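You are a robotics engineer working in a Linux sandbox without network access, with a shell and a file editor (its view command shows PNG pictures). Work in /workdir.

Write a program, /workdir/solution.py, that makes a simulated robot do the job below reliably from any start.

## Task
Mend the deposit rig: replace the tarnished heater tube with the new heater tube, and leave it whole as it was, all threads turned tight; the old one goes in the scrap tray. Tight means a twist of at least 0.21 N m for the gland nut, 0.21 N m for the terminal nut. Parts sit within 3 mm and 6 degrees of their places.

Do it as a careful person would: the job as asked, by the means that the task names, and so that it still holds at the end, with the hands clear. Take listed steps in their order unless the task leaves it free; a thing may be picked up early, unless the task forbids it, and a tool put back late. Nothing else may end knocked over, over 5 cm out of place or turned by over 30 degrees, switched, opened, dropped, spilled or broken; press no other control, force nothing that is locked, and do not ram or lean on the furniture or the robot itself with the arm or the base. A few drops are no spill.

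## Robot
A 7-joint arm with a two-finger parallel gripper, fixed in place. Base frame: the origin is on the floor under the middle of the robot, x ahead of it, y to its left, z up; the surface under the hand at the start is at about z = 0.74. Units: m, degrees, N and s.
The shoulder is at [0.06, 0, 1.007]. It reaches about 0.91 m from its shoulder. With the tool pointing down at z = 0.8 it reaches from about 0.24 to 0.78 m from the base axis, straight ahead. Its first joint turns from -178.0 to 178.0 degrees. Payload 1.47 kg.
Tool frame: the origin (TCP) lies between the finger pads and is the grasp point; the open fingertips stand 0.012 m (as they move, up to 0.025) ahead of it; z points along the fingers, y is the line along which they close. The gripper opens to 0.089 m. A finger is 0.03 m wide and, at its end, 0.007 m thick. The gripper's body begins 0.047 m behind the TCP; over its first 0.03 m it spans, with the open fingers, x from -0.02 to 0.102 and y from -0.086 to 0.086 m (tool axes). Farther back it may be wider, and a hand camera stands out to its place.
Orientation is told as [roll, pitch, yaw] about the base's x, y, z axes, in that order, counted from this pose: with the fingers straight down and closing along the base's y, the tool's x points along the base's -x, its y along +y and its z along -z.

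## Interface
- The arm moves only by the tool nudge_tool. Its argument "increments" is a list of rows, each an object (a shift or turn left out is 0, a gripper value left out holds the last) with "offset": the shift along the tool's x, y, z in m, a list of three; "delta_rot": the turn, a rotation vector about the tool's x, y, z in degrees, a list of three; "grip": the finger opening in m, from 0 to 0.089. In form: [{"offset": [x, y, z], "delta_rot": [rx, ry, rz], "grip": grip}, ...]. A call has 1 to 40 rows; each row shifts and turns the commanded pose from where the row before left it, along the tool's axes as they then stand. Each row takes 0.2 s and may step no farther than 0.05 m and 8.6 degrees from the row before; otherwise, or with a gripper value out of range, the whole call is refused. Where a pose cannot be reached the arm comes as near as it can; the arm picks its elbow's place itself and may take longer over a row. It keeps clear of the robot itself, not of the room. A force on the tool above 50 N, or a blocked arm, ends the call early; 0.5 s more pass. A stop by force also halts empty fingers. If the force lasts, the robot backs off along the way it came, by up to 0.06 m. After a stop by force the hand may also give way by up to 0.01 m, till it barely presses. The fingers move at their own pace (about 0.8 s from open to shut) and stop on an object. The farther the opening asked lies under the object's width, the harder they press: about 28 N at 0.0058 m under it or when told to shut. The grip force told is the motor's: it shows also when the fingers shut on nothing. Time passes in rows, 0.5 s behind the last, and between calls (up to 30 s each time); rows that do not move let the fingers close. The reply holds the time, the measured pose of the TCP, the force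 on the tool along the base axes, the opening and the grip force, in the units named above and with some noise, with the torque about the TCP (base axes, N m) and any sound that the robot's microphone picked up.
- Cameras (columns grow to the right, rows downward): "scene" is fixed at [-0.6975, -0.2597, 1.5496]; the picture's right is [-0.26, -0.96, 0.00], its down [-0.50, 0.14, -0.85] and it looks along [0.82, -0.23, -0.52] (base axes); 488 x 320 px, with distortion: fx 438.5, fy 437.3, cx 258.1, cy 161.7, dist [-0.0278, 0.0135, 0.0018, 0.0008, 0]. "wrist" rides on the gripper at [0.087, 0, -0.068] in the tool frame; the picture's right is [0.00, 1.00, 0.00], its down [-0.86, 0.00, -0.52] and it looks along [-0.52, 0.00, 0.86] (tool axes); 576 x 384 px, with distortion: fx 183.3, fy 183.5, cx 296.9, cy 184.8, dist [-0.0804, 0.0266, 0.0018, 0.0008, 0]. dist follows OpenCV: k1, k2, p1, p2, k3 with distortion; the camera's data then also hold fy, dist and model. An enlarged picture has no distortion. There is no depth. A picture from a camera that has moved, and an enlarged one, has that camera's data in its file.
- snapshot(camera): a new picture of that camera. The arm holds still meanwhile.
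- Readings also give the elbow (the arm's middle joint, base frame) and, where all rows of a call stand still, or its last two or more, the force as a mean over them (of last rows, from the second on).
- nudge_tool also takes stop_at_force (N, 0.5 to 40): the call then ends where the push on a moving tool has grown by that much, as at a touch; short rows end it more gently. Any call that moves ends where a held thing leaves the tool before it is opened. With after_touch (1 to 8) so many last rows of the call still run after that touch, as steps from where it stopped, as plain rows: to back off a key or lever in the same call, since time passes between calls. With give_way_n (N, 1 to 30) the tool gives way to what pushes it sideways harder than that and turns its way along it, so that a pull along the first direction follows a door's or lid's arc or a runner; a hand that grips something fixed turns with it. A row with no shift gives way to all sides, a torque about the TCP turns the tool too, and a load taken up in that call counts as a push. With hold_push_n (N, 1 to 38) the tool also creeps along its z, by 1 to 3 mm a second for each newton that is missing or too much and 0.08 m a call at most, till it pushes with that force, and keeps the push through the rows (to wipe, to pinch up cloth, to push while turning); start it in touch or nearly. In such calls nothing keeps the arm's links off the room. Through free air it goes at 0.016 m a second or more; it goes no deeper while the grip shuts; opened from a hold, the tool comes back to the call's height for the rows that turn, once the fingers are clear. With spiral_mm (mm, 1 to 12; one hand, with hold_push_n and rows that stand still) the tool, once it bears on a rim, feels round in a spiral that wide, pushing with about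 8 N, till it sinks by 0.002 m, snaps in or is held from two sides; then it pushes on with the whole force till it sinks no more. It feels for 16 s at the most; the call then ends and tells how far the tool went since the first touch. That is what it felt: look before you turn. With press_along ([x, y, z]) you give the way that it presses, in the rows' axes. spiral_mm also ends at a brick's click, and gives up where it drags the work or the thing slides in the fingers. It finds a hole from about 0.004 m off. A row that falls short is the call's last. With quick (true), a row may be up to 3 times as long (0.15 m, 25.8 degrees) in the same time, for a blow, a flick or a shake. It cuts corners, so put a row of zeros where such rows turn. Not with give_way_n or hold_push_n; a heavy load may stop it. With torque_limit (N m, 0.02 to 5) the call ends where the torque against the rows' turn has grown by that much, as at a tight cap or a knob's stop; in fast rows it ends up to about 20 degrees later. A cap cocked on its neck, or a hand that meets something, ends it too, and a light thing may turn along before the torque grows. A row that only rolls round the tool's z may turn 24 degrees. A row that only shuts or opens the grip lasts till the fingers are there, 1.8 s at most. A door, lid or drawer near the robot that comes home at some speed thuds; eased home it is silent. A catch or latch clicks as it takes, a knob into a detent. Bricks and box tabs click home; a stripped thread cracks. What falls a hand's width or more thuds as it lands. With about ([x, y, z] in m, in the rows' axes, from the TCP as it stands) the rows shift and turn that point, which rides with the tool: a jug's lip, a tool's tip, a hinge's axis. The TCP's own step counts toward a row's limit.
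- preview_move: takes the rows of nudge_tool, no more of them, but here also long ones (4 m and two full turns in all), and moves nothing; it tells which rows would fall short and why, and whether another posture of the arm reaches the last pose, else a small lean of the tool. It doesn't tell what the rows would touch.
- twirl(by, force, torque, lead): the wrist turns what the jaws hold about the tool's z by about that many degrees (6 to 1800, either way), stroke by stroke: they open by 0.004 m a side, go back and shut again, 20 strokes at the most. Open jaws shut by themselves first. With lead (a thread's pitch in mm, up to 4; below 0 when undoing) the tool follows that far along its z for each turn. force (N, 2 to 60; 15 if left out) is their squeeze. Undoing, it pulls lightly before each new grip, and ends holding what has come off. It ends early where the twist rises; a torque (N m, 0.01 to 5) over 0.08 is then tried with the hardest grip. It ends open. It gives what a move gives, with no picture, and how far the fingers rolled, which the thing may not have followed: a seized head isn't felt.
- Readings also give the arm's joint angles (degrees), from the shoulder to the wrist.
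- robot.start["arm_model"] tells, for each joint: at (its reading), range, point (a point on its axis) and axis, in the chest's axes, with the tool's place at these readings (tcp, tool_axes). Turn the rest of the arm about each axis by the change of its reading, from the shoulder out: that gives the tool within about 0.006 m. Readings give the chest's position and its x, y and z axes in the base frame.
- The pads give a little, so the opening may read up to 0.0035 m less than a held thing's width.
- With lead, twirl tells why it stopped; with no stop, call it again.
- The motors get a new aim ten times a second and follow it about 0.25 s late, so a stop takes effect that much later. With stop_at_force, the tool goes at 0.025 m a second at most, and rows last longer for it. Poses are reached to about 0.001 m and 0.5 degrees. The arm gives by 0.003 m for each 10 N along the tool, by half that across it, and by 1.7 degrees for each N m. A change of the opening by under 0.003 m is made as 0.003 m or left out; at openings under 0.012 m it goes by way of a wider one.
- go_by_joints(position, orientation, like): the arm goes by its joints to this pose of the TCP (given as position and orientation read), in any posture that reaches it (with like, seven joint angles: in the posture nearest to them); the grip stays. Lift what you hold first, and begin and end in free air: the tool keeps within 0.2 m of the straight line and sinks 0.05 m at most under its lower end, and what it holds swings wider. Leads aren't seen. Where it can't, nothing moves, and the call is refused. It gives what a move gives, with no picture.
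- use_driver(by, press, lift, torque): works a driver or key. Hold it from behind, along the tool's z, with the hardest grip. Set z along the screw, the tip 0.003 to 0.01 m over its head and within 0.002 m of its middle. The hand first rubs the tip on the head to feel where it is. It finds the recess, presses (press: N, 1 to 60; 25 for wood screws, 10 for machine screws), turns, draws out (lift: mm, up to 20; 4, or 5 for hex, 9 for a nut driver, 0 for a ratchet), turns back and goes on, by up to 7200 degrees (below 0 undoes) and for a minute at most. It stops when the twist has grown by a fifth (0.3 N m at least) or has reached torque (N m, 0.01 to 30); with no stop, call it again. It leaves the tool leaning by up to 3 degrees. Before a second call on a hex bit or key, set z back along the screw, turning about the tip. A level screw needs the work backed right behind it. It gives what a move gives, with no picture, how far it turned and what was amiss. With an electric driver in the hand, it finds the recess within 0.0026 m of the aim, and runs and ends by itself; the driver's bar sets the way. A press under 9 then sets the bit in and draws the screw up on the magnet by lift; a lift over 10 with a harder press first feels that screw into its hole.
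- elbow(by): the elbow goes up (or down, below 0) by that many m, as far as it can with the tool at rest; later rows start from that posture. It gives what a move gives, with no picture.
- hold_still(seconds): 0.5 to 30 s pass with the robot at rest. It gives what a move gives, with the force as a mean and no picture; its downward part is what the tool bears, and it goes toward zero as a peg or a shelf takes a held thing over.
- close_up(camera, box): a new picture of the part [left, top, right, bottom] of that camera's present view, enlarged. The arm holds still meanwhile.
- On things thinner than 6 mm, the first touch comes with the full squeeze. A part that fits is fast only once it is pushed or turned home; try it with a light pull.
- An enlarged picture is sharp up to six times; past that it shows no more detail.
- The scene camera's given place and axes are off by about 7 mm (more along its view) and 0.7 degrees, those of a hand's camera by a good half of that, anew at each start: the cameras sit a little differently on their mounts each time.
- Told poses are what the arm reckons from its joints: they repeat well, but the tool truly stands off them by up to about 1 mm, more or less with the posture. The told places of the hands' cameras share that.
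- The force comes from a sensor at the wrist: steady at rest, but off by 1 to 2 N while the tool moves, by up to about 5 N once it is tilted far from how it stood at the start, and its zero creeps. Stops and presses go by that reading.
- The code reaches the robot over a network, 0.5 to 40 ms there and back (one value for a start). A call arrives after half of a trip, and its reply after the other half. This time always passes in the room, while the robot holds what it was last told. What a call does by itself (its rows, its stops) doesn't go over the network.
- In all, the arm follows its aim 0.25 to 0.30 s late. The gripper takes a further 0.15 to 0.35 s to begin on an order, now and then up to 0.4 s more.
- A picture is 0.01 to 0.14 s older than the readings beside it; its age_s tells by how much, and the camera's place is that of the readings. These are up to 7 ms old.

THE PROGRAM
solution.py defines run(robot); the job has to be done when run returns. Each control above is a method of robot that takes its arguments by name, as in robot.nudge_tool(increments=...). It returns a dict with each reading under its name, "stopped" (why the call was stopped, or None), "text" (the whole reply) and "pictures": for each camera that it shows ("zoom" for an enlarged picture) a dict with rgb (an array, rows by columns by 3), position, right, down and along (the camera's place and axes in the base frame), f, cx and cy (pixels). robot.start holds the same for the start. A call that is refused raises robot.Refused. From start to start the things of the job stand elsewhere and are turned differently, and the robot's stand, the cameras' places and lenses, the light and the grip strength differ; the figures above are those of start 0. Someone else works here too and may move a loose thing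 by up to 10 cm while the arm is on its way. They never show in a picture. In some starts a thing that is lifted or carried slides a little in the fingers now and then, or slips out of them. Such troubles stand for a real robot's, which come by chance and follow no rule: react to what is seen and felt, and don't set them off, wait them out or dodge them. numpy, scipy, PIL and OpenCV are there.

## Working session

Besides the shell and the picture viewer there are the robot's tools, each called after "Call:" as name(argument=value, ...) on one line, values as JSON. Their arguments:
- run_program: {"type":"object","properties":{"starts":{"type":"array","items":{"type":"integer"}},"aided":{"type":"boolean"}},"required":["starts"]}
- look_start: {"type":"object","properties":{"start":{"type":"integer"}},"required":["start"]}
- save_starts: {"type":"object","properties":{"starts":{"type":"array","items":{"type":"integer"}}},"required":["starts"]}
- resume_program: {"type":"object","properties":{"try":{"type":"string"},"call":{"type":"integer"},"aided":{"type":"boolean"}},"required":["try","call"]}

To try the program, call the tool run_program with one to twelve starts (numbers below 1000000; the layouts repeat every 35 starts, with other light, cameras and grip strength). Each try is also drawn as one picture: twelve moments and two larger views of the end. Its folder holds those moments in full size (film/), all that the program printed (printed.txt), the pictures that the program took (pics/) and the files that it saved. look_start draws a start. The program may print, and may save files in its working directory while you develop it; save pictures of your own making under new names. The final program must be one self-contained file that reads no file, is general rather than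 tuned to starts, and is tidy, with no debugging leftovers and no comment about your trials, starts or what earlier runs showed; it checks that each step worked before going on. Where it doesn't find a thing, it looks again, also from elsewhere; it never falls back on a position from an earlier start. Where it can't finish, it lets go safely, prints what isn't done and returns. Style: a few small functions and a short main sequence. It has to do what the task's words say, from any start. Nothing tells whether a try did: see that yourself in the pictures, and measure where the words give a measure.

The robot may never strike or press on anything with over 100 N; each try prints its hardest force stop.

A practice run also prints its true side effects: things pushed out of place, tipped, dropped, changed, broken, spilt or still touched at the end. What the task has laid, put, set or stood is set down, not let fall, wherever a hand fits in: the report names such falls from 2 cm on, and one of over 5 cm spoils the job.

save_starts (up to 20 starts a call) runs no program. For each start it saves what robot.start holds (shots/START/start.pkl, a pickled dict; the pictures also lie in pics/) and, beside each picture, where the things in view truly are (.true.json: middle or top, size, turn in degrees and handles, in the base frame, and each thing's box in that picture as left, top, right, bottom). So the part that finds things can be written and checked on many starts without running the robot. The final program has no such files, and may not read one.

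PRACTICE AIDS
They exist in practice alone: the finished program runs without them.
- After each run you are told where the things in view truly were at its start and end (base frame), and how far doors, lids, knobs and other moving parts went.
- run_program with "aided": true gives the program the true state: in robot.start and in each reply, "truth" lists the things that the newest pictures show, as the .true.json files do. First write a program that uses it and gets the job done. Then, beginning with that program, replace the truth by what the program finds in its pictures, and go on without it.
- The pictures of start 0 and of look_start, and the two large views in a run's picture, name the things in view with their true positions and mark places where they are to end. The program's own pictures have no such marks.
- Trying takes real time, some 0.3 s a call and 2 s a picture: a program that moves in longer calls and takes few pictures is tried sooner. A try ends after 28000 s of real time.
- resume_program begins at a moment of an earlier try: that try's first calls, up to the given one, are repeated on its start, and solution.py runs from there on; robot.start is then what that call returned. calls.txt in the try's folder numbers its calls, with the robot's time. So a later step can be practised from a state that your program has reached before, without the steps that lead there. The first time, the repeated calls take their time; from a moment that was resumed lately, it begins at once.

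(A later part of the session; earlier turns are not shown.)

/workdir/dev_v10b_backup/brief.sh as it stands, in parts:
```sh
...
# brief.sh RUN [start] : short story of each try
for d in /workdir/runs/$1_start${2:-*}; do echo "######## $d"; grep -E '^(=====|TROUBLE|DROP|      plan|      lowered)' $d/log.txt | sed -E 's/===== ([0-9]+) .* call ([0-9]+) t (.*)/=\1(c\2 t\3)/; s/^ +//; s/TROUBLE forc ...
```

View /workdir/pics/strip.png

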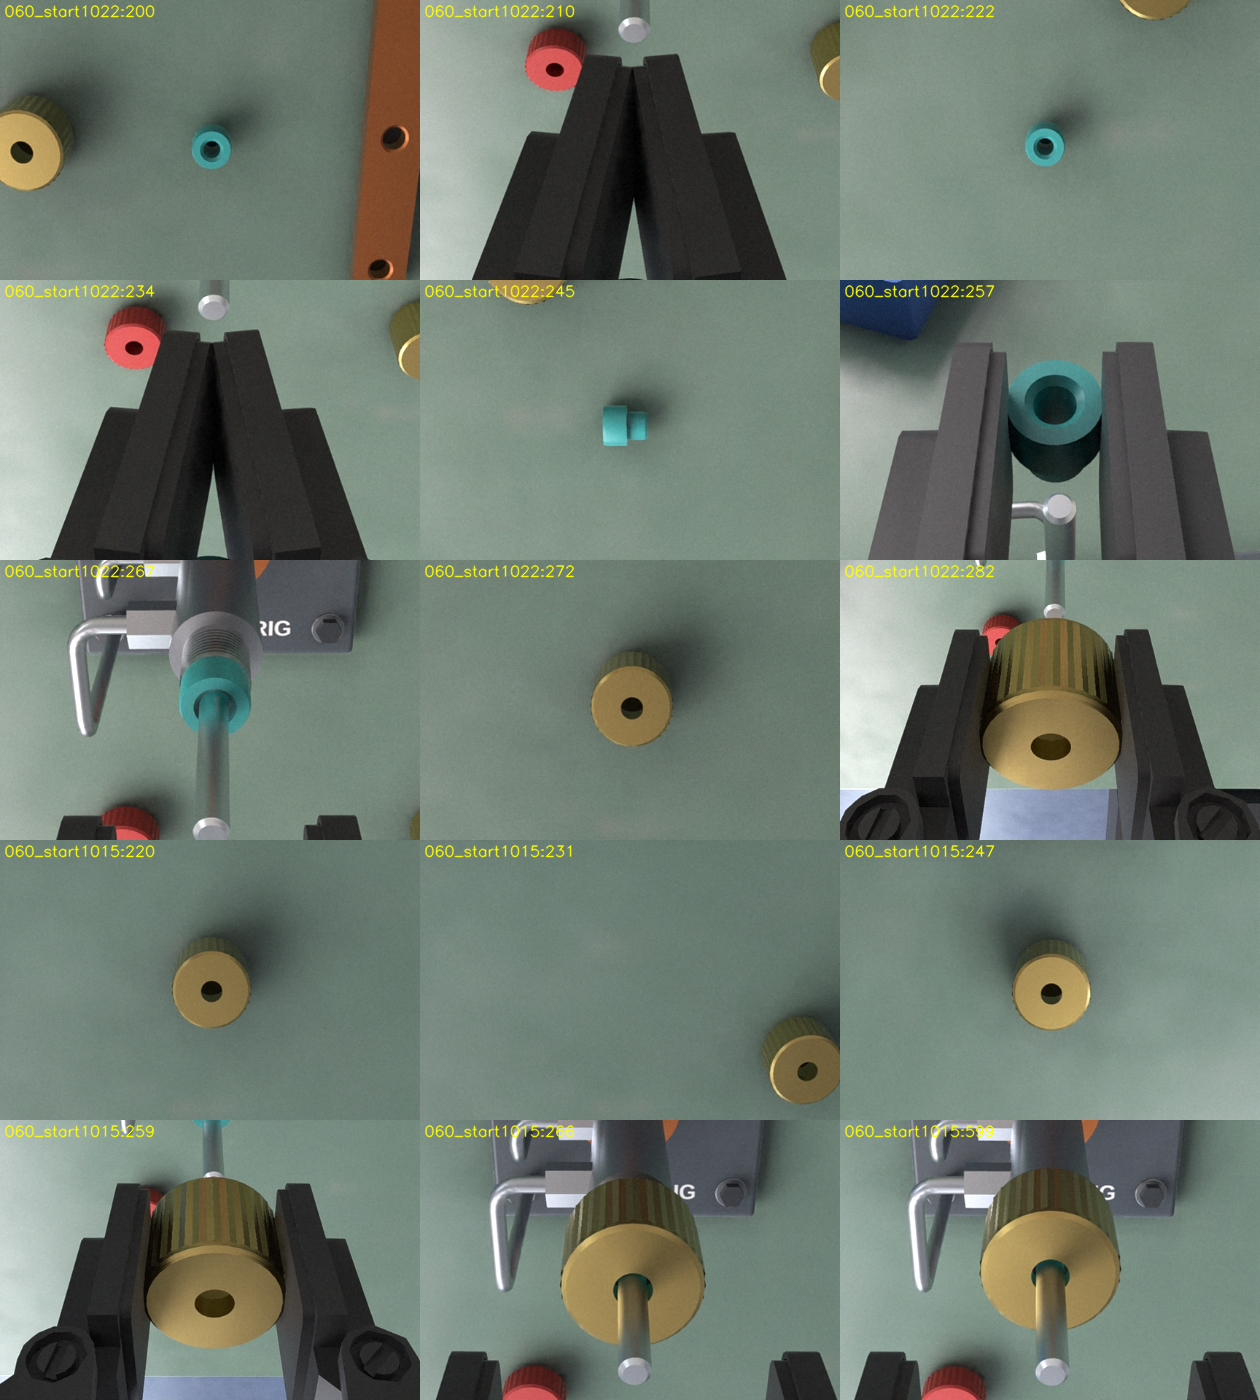

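Call:
run_program(starts=[1027,1028,1029,1030,1031,1032,1033,1034,1044,1045,1046], aided=false)

```text
start 1027: the program ran to its end; ended at 1503 s after 718 calls; force stops 0; side effects: none; picture: runs/061_start1027/film.png
truly, at the start (base frame, m): new heater tube middle [0.465, 0.571, 0.824], turned -92.0 degrees; bus bar middle [0.565, 0.37, 0.895], turned 0.0 degrees; gland nut middle [0.51, 0.37, 0.867], turned 0.0 degrees; terminal nut middle [0.565, 0.37, 0.908], turned 0.0 degrees; tray top [0.55, 0.12, 0.744], turned -90.0 degrees
truly, at the end (base frame, m): new heater tube middle [0.51, 0.37, 0.835], turned -142.0 degrees; bus bar middle [0.565, 0.37, 0.895], turned 0.0 degrees; gland nut middle [0.51, 0.37, 0.867], turned -66.0 degrees; terminal nut middle [0.565, 0.37, 0.908], turned 28.0 degrees; tarnished heater tube middle [0.547, 0.118, 0.747], turned -179.0 degrees; tray top [0.55, 0.12, 0.744], turned -90.0 degrees; scrap tray middle [0.55, 0.12, 0.751], turned -90.0 degrees; leaflet middle [0.826, 0.475, 0.873], turned -87.0 degrees; heater tube holder middle [0.466, 0.595, 0.762], turned -92.0 degrees
Mishap: a move was stopped: stopped in row 4: the held thing left the tool.
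Mishap: a move was stopped: stopped in row 13: the held thing left the tool.
The gland nut is tight: it bears 0.39 N m.
The terminal nut is tight: it bears 0.57 N m.
The rig is mended.

start 1028: the program ran to its end; ended at 1478 s after 674 calls; force stops 0; side effects: none; picture: runs/061_start1028/film.png
truly, at the start (base frame, m): new heater tube middle [0.315, 0.526, 0.824], turned -32.0 degrees; bus bar middle [0.491, 0.52, 0.895], turned 45.0 degrees; gland nut middle [0.453, 0.481, 0.867], turned 45.0 degrees; terminal nut middle [0.491, 0.52, 0.908], turned 45.0 degrees; tray top [0.658, 0.332, 0.744], turned -45.0 degrees; heater tube holder middle [0.294, 0.539, 0.762], turned -32.0 degrees
truly, at the end (base frame, m): new heater tube middle [0.452, 0.481, 0.835], turned -54.0 degrees; bus bar middle [0.491, 0.52, 0.895], turned 45.0 degrees; gland nut middle [0.453, 0.481, 0.867], turned 115.0 degrees; terminal nut middle [0.491, 0.52, 0.908], turned -148.0 degrees; tarnished heater tube middle [0.658, 0.33, 0.747], turned 45.0 degrees; tray top [0.658, 0.332, 0.744], turned -45.0 degrees; scrap tray middle [0.658, 0.332, 0.751], turned -45.0 degrees; leaflet middle [0.776, 0.647, 0.873], turned -41.0 degrees; heater tube holder middle [0.294, 0.539, 0.762], turned -32.0 degrees
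The gland nut is tight: it bears 0.41 N m.
The terminal nut is tight: it bears 0.57 N m.
The rig is mended.

start 1029: the program ran to its end; ended at 1439 s after 653 calls; force stops 0; side effects: none; picture: runs/061_start1029/film.png
truly, at the start (base frame, m): new heater tube middle [0.578, -0.431, 0.824], turned -131.0 degrees; bus bar middle [0.449, -0.492, 0.895], turned -45.0 degrees; gland nut middle [0.41, -0.453, 0.867], turned -45.0 degrees; terminal nut middle [0.449, -0.492, 0.908], turned -45.0 degrees; tarnished heater tube middle [0.41, -0.453, 0.834], turned -45.0 degrees; tray top [0.261, -0.658, 0.744], turned -135.0 degrees; heater tube holder middle [0.594, -0.413, 0.762], turned -131.0 degrees
truly, at the end (base frame, m): new heater tube middle [0.41, -0.453, 0.835], turned -137.0 degrees; bus bar middle [0.449, -0.491, 0.895], turned -45.0 degrees; gland nut middle [0.41, -0.453, 0.867], turned 39.0 degrees; terminal nut middle [0.449, -0.492, 0.908], turned 111.0 degrees; tarnished heater tube middle [0.261, -0.66, 0.747], turned -45.0 degrees; tray top [0.261, -0.658, 0.744], turned -135.0 degrees; scrap tray middle [0.261, -0.658, 0.751], turned -135.0 degrees; heater tube holder middle [0.593, -0.413, 0.762], turned -131.0 degrees
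The gland nut is tight: it bears 0.43 N m.
The terminal nut is tight: it bears 0.54 N m.
The rig is mended.

start 1030: the program ran to its end; ended at 1453 s after 675 calls; force stops 0; side effects: none; picture: runs/061_start1030/film.png
truly, at the start (base frame, m): new heater tube middle [0.75, 0.093, 0.824], turned -51.0 degrees; bus bar middle [0.615, 0.02, 0.895], turned 0.0 degrees; gland nut middle [0.56, 0.02, 0.867], turned 0.0 degrees; terminal nut middle [0.615, 0.02, 0.908], turned 0.0 degrees; tarnished heater tube middle [0.56, 0.02, 0.834], turned 0.0 degrees; tray top [0.6, -0.23, 0.744], turned -90.0 degrees
truly, at the end (base frame, m): new heater tube middle [0.56, 0.02, 0.835], turned -60.0 degrees; bus bar middle [0.615, 0.02, 0.895], turned 0.0 degrees; gland nut middle [0.56, 0.02, 0.867], turned -82.0 degrees; terminal nut middle [0.615, 0.02, 0.908], turned 162.0 degrees; tarnished heater tube middle [0.605, -0.23, 0.747], turned 180.0 degrees; tray top [0.6, -0.23, 0.744], turned -90.0 degrees; scrap tray middle [0.6, -0.23, 0.751], turned -90.0 degrees; heater tube holder middle [0.735, 0.112, 0.762], turned -51.0 degrees
The gland nut is tight: it bears 0.43 N m.
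The terminal nut is tight: it bears 0.57 N m.
The rig is mended.

start 1031: the program ran to its end; ended at 1480 s after 709 calls; force stops 0; side effects: none; picture: runs/061_start1031/film.png
truly, at the start (base frame, m): new heater tube middle [0.572, -0.103, 0.824], turned -73.0 degrees; bus bar middle [0.565, -0.23, 0.895], turned 0.0 degrees; gland nut middle [0.51, -0.23, 0.867], turned 0.0 degrees; terminal nut middle [0.565, -0.23, 0.908], turned 0.0 degrees; tray top [0.55, -0.48, 0.744], turned -90.0 degrees; heater tube holder middle [0.565, -0.08, 0.762], turned -73.0 degrees
truly, at the end (base frame, m): new heater tube middle [0.51, -0.23, 0.835], turned -62.0 degrees; bus bar middle [0.565, -0.23, 0.895], turned 0.0 degrees; gland nut middle [0.51, -0.23, 0.867], turned -117.0 degrees; terminal nut middle [0.565, -0.23, 0.908], turned 129.0 degrees; tarnished heater tube middle [0.548, -0.483, 0.747], turned 179.0 degrees; tray top [0.55, -0.48, 0.744], turned -90.0 degrees; scrap tray middle [0.55, -0.48, 0.751], turned -90.0 degrees; heater tube holder middle [0.565, -0.08, 0.762], turned -73.0 degrees; leaflet middle [0.832, -0.237, 0.873], turned -72.0 degrees
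The gland nut is tight: it bears 0.43 N m.
Mishap: the bus bar is not in the fingers.
The terminal nut is tight: it bears 0.54 N m.
The rig is mended.

start 1032: the program ran to its end; ended at 1465 s after 662 calls; force stops 0; side effects: none; picture: runs/061_start1032/film.png
truly, at the start (base frame, m): new heater tube middle [0.574, -0.267, 0.824], turned -174.0 degrees; bus bar middle [0.449, -0.421, 0.895], turned -45.0 degrees; gland nut middle [0.41, -0.382, 0.867], turned -45.0 degrees; terminal nut middle [0.449, -0.421, 0.908], turned -45.0 degrees; tarnished heater tube middle [0.41, -0.382, 0.834], turned -45.0 degrees; tray top [0.262, -0.587, 0.744], turned -135.0 degrees; heater tube holder middle [0.597, -0.264, 0.762], turned -174.0 degrees
truly, at the end (base frame, m): new heater tube middle [0.41, -0.382, 0.835], turned 165.0 degrees; bus bar middle [0.449, -0.421, 0.895], turned -45.0 degrees; gland nut middle [0.41, -0.382, 0.867], turned 42.0 degrees; terminal nut middle [0.449, -0.421, 0.908], turned 113.0 degrees; tarnished heater tube middle [0.263, -0.59, 0.747], turned -46.0 degrees; tray top [0.262, -0.587, 0.744], turned -135.0 degrees; scrap tray middle [0.262, -0.587, 0.751], turned -135.0 degrees; leaflet middle [0.583, -0.633, 0.873], turned -126.0 degrees; heater tube holder middle [0.598, -0.264, 0.762], turned -174.0 degrees
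The gland nut is tight: it bears 0.42 N m.
The terminal nut is tight: it bears 0.53 N m.
The rig is mended.

start 1033: the program ran to its end; ended at 1442 s after 665 calls; force stops 0; side effects: none; picture: runs/061_start1033/film.png
truly, at the start (base frame, m): new heater tube middle [0.643, 0.232, 0.824], turned -94.0 degrees; bus bar middle [0.615, 0.02, 0.895], turned 0.0 degrees; gland nut middle [0.56, 0.02, 0.867], turned 0.0 degrees; terminal nut middle [0.615, 0.02, 0.908], turned 0.0 degrees; tray top [0.6, -0.23, 0.744], turned -90.0 degrees
truly, at the end (base frame, m): new heater tube middle [0.56, 0.02, 0.834], turned -115.0 degrees; bus bar middle [0.615, 0.02, 0.895], turned 0.0 degrees; gland nut middle [0.56, 0.02, 0.867], turned 96.0 degrees; terminal nut middle [0.615, 0.02, 0.908], turned 41.0 degrees; tarnished heater tube middle [0.604, -0.231, 0.747], turned -1.0 degrees; tray top [0.602, -0.23, 0.744], turned -91.0 degrees; scrap tray middle [0.602, -0.23, 0.751], turned -91.0 degrees
The gland nut is tight: it bears 0.42 N m.
The terminal nut is tight: it bears 0.55 N m.
The rig is mended.

start 1034: the program ran to its end; ended at 1491 s after 687 calls; force stops 0; side effects: none; picture: runs/061_start1034/film.png
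truly, at the start (base frame, m): new heater tube middle [0.652, -0.16, 0.824], turned -77.0 degrees; bus bar middle [0.615, -0.28, 0.895], turned 0.0 degrees; gland nut middle [0.56, -0.28, 0.867], turned 0.0 degrees; terminal nut middle [0.615, -0.28, 0.908], turned 0.0 degrees; tray top [0.6, -0.53, 0.744], turned -90.0 degrees
truly, at the end (base frame, m): new heater tube middle [0.56, -0.279, 0.835], turned -60.0 degrees; bus bar middle [0.615, -0.28, 0.895], turned 0.0 degrees; gland nut middle [0.56, -0.28, 0.867], turned -155.0 degrees; terminal nut middle [0.615, -0.28, 0.908], turned 15.0 degrees; tarnished heater tube middle [0.605, -0.532, 0.747], turned -180.0 degrees; tray top [0.6, -0.53, 0.744], turned -90.0 degrees; scrap tray middle [0.6, -0.53, 0.751], turned -90.0 degrees; leaflet middle [0.864, -0.298, 0.873], turned -83.0 degrees; heater tube holder middle [0.647, -0.137, 0.762], turned -77.0 degrees
Mishap: the insulator bush is not in the fingers.
The gland nut is tight: it bears 0.42 N m.
The terminal nut is tight: it bears 0.56 N m.
The rig is mended.

start 1044: the program ran to its end; ended at 1475 s after 666 calls; force stops 0; side effects: none; picture: runs/061_start1044/film.png
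truly, at the start (base frame, m): new heater tube middle [0.626, -0.382, 0.824], turned -123.0 degrees; bus bar middle [0.52, -0.492, 0.895], turned -45.0 degrees; gland nut middle [0.481, -0.453, 0.867], turned -45.0 degrees; terminal nut middle [0.52, -0.492, 0.908], turned -45.0 degrees; tarnished heater tube middle [0.481, -0.453, 0.834], turned -45.0 degrees; tray top [0.332, -0.658, 0.744], turned -135.0 degrees
truly, at the end (base frame, m): new heater tube middle [0.481, -0.453, 0.835], turned -132.0 degrees; bus bar middle [0.52, -0.492, 0.895], turned -45.0 degrees; gland nut middle [0.481, -0.453, 0.867], turned 50.0 degrees; terminal nut middle [0.52, -0.492, 0.908], turned -9.0 degrees; tarnished heater tube middle [0.334, -0.66, 0.747], turned -44.0 degrees; tray top [0.333, -0.659, 0.744], turned -136.0 degrees; scrap tray middle [0.333, -0.659, 0.751], turned -136.0 degrees; leaflet middle [0.674, -0.662, 0.873], turned -126.0 degrees; heater tube holder middle [0.639, -0.362, 0.762], turned -123.0 degrees
The gland nut is tight: it bears 0.43 N m.
The terminal nut is tight: it bears 0.58 N m.
The rig is mended.

start 1045: the program ran to its end; ended at 1480 s after 688 calls; force stops 0; side effects: none; picture: runs/061_start1045/film.png
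truly, at the start (base frame, m): new heater tube middle [0.654, 0.344, 0.824], turned -119.0 degrees; bus bar middle [0.665, 0.12, 0.895], turned 0.0 degrees; gland nut middle [0.61, 0.12, 0.867], turned 0.0 degrees; terminal nut middle [0.665, 0.12, 0.908], turned 0.0 degrees; tray top [0.65, -0.13, 0.744], turned -90.0 degrees
truly, at the end (base frame, m): new heater tube middle [0.61, 0.12, 0.835], turned -149.0 degrees; bus bar middle [0.665, 0.12, 0.895], turned 0.0 degrees; gland nut middle [0.61, 0.12, 0.867], turned 88.0 degrees; terminal nut middle [0.665, 0.12, 0.908], turned 12.0 degrees; tarnished heater tube middle [0.65, -0.131, 0.747], turned 1.0 degrees; tray top [0.65, -0.13, 0.744], turned -90.0 degrees; scrap tray middle [0.65, -0.13, 0.751], turned -90.0 degrees
The gland nut is tight: it bears 0.42 N m.
Mishap: the terminal nut is not in the fingers.
The terminal nut is tight: it bears 0.52 N m.
The rig is mended.

start 1046: the program ran to its end; ended at 1465 s after 666 calls; force stops 0; side effects: none; picture: runs/061_start1046/film.png
truly, at the start (base frame, m): new heater tube middle [0.613, -0.171, 0.824], turned -118.0 degrees; bus bar middle [0.565, -0.33, 0.895], turned 0.0 degrees; gland nut middle [0.51, -0.33, 0.867], turned 0.0 degrees; terminal nut middle [0.565, -0.33, 0.908], turned 0.0 degrees; tray top [0.55, -0.58, 0.744], turned -90.0 degrees
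truly, at the end (base frame, m): new heater tube middle [0.51, -0.33, 0.834], turned -107.0 degrees; bus bar middle [0.565, -0.33, 0.895], turned 1.0 degrees; gland nut middle [0.51, -0.33, 0.867], turned 55.0 degrees; terminal nut middle [0.565, -0.33, 0.908], turned 6.0 degrees; tarnished heater tube middle [0.551, -0.581, 0.747], turned 0.0 degrees; tray top [0.551, -0.58, 0.744], turned -90.0 degrees; scrap tray middle [0.551, -0.58, 0.751], turned -90.0 degrees; heater tube holder middle [0.625, -0.15, 0.762], turned -118.0 degrees; leaflet middle [0.86, -0.258, 0.873], turned -96.0 degrees
The gland nut is tight: it bears 0.42 N m.
The terminal nut is tight: it bears 0.59 N m.
The rig is mended.
```

```bash
cd /workdir
cmp solution.py dev/solution_final_v11.py && cmp solution.py runs/061_start1046/solution.py && echo "solution.py is the tried file"
grep -nE "open\(|imwrite|pickle|truth|np\.load|np\.save" solution.py
grep -H Mishap runs/059_*/printed.txt runs/06[01]_*/printed.txt | sed -E 's#runs/0[0-9]+_start##; s#/printed.txt##; s/stopped in row [0-9]+: //' | awk -F: '{k=$3 $4; n[k]++; s[k]=s[k]" "$1} END{for(k in n) print n[k], k, s[k]}'
echo tries with mishaps: $(grep -l Mishap runs/059_*/printed.txt runs/06[01]_*/printed.txt | wc -l)
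for p in gland terminal; do cat runs/059_*/printed.txt runs/06[01]_*/printed.txt | grep "The $p nut is tight" | grep -oE "0\.[0-9]+" | sort | sed -n '1p;$p' | tr '\n' ' '; echo $p; done
python - <<'E'
import glob,cv2,numpy as np
ims=[]
for d in sorted(glob.glob('runs/059_*')+glob.glob('runs/06[01]_*')):
    fs=sorted(glob.glob(d+'/pics/*_zoom.png'))
    ns=[int(f.split('/')[-1].split('_')[0]) for f in fs]
    k=int(np.argmax(np.diff(ns)))+1          # first picture after the gland's tightening
    im=cv2.resize(cv2.imread(fs[k]),(210,140))
    cv2.putText(im,d.split('start')[1],(3,13),0,0.45,(0,255,255),1,cv2.LINE_AA); ims.append(im)
while len(ims)%6: ims.append(np.zeros_like(ims[0]))
cv2.imwrite('pics/glands.png',np.vstack([np.hstack(ims[i:i+6]) for i in range(0,len(ims),6)]))
E
```

```text
solution.py is the tried file
1  the terminal nut is not in the fingers.  1045
1  a pose is out of reach.  62
8  a move was stopped the held thing left the tool.  56 62 62 1021 1023 1025 1027 1027
1  the bus bar is not in the fingers.  1031
5  the gland nut is not in the fingers.  61 1015 1016 1018 1025
2  the insulator bush is not in the fingers.  1019 1034
3  the insulator bush is not seen in the fingers.  34 1022 1022
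tries with mishaps: 16
0.39 0.46 gland
0.51 0.62 terminal
```

View /workdir/runs/061_start1027/film.png

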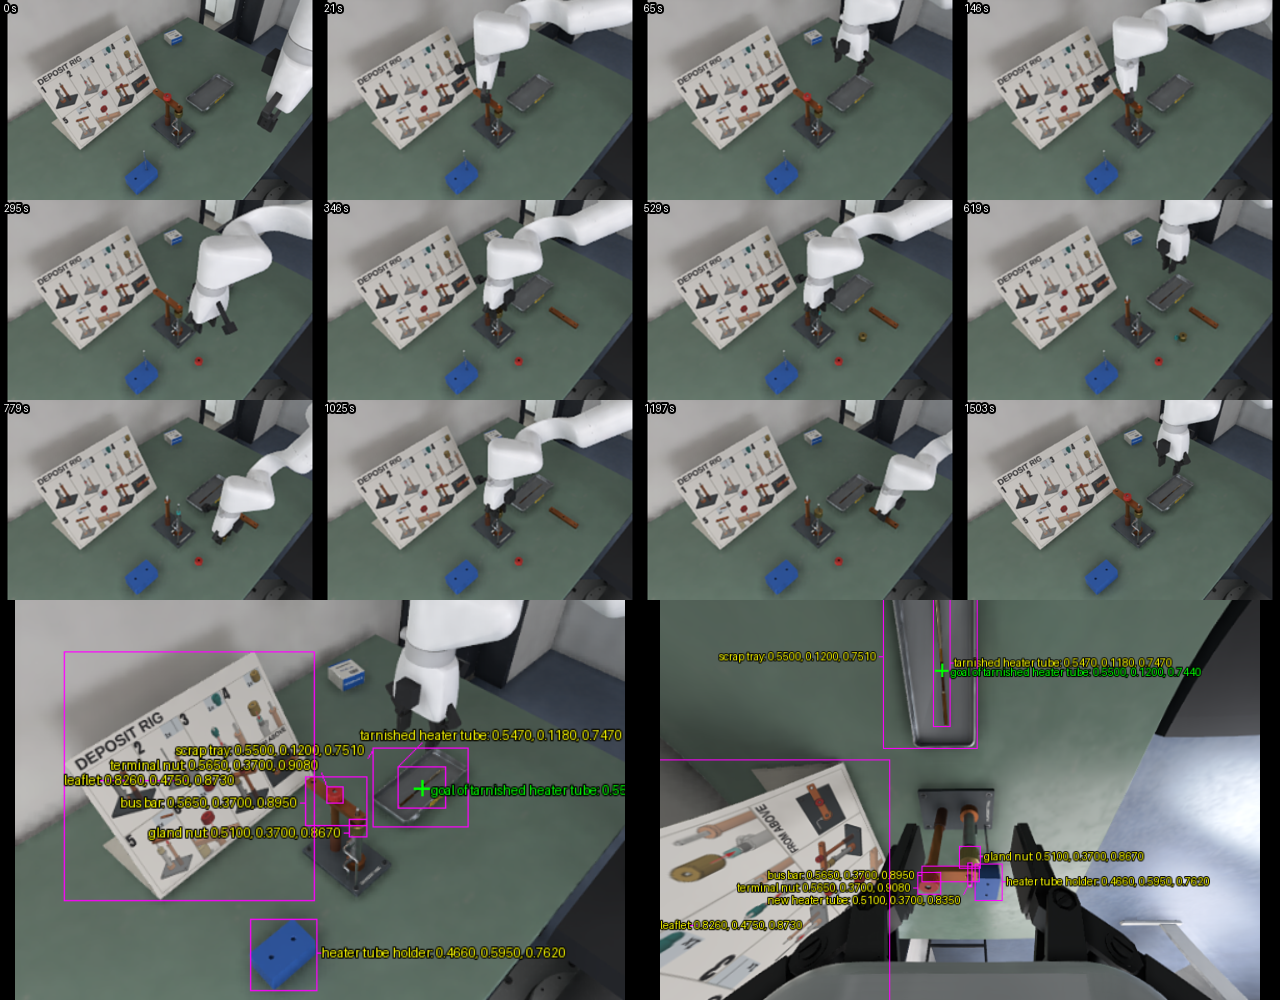

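View /workdir/pics/glands.png

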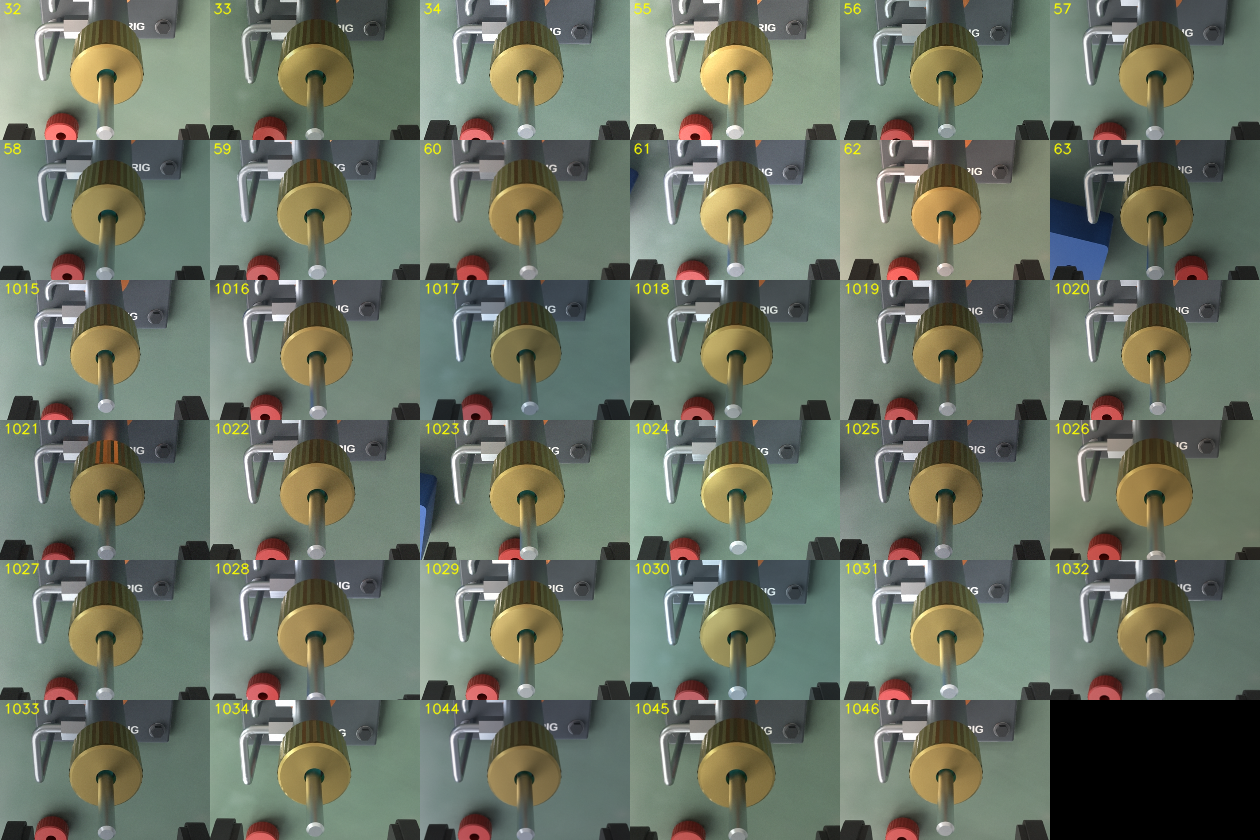

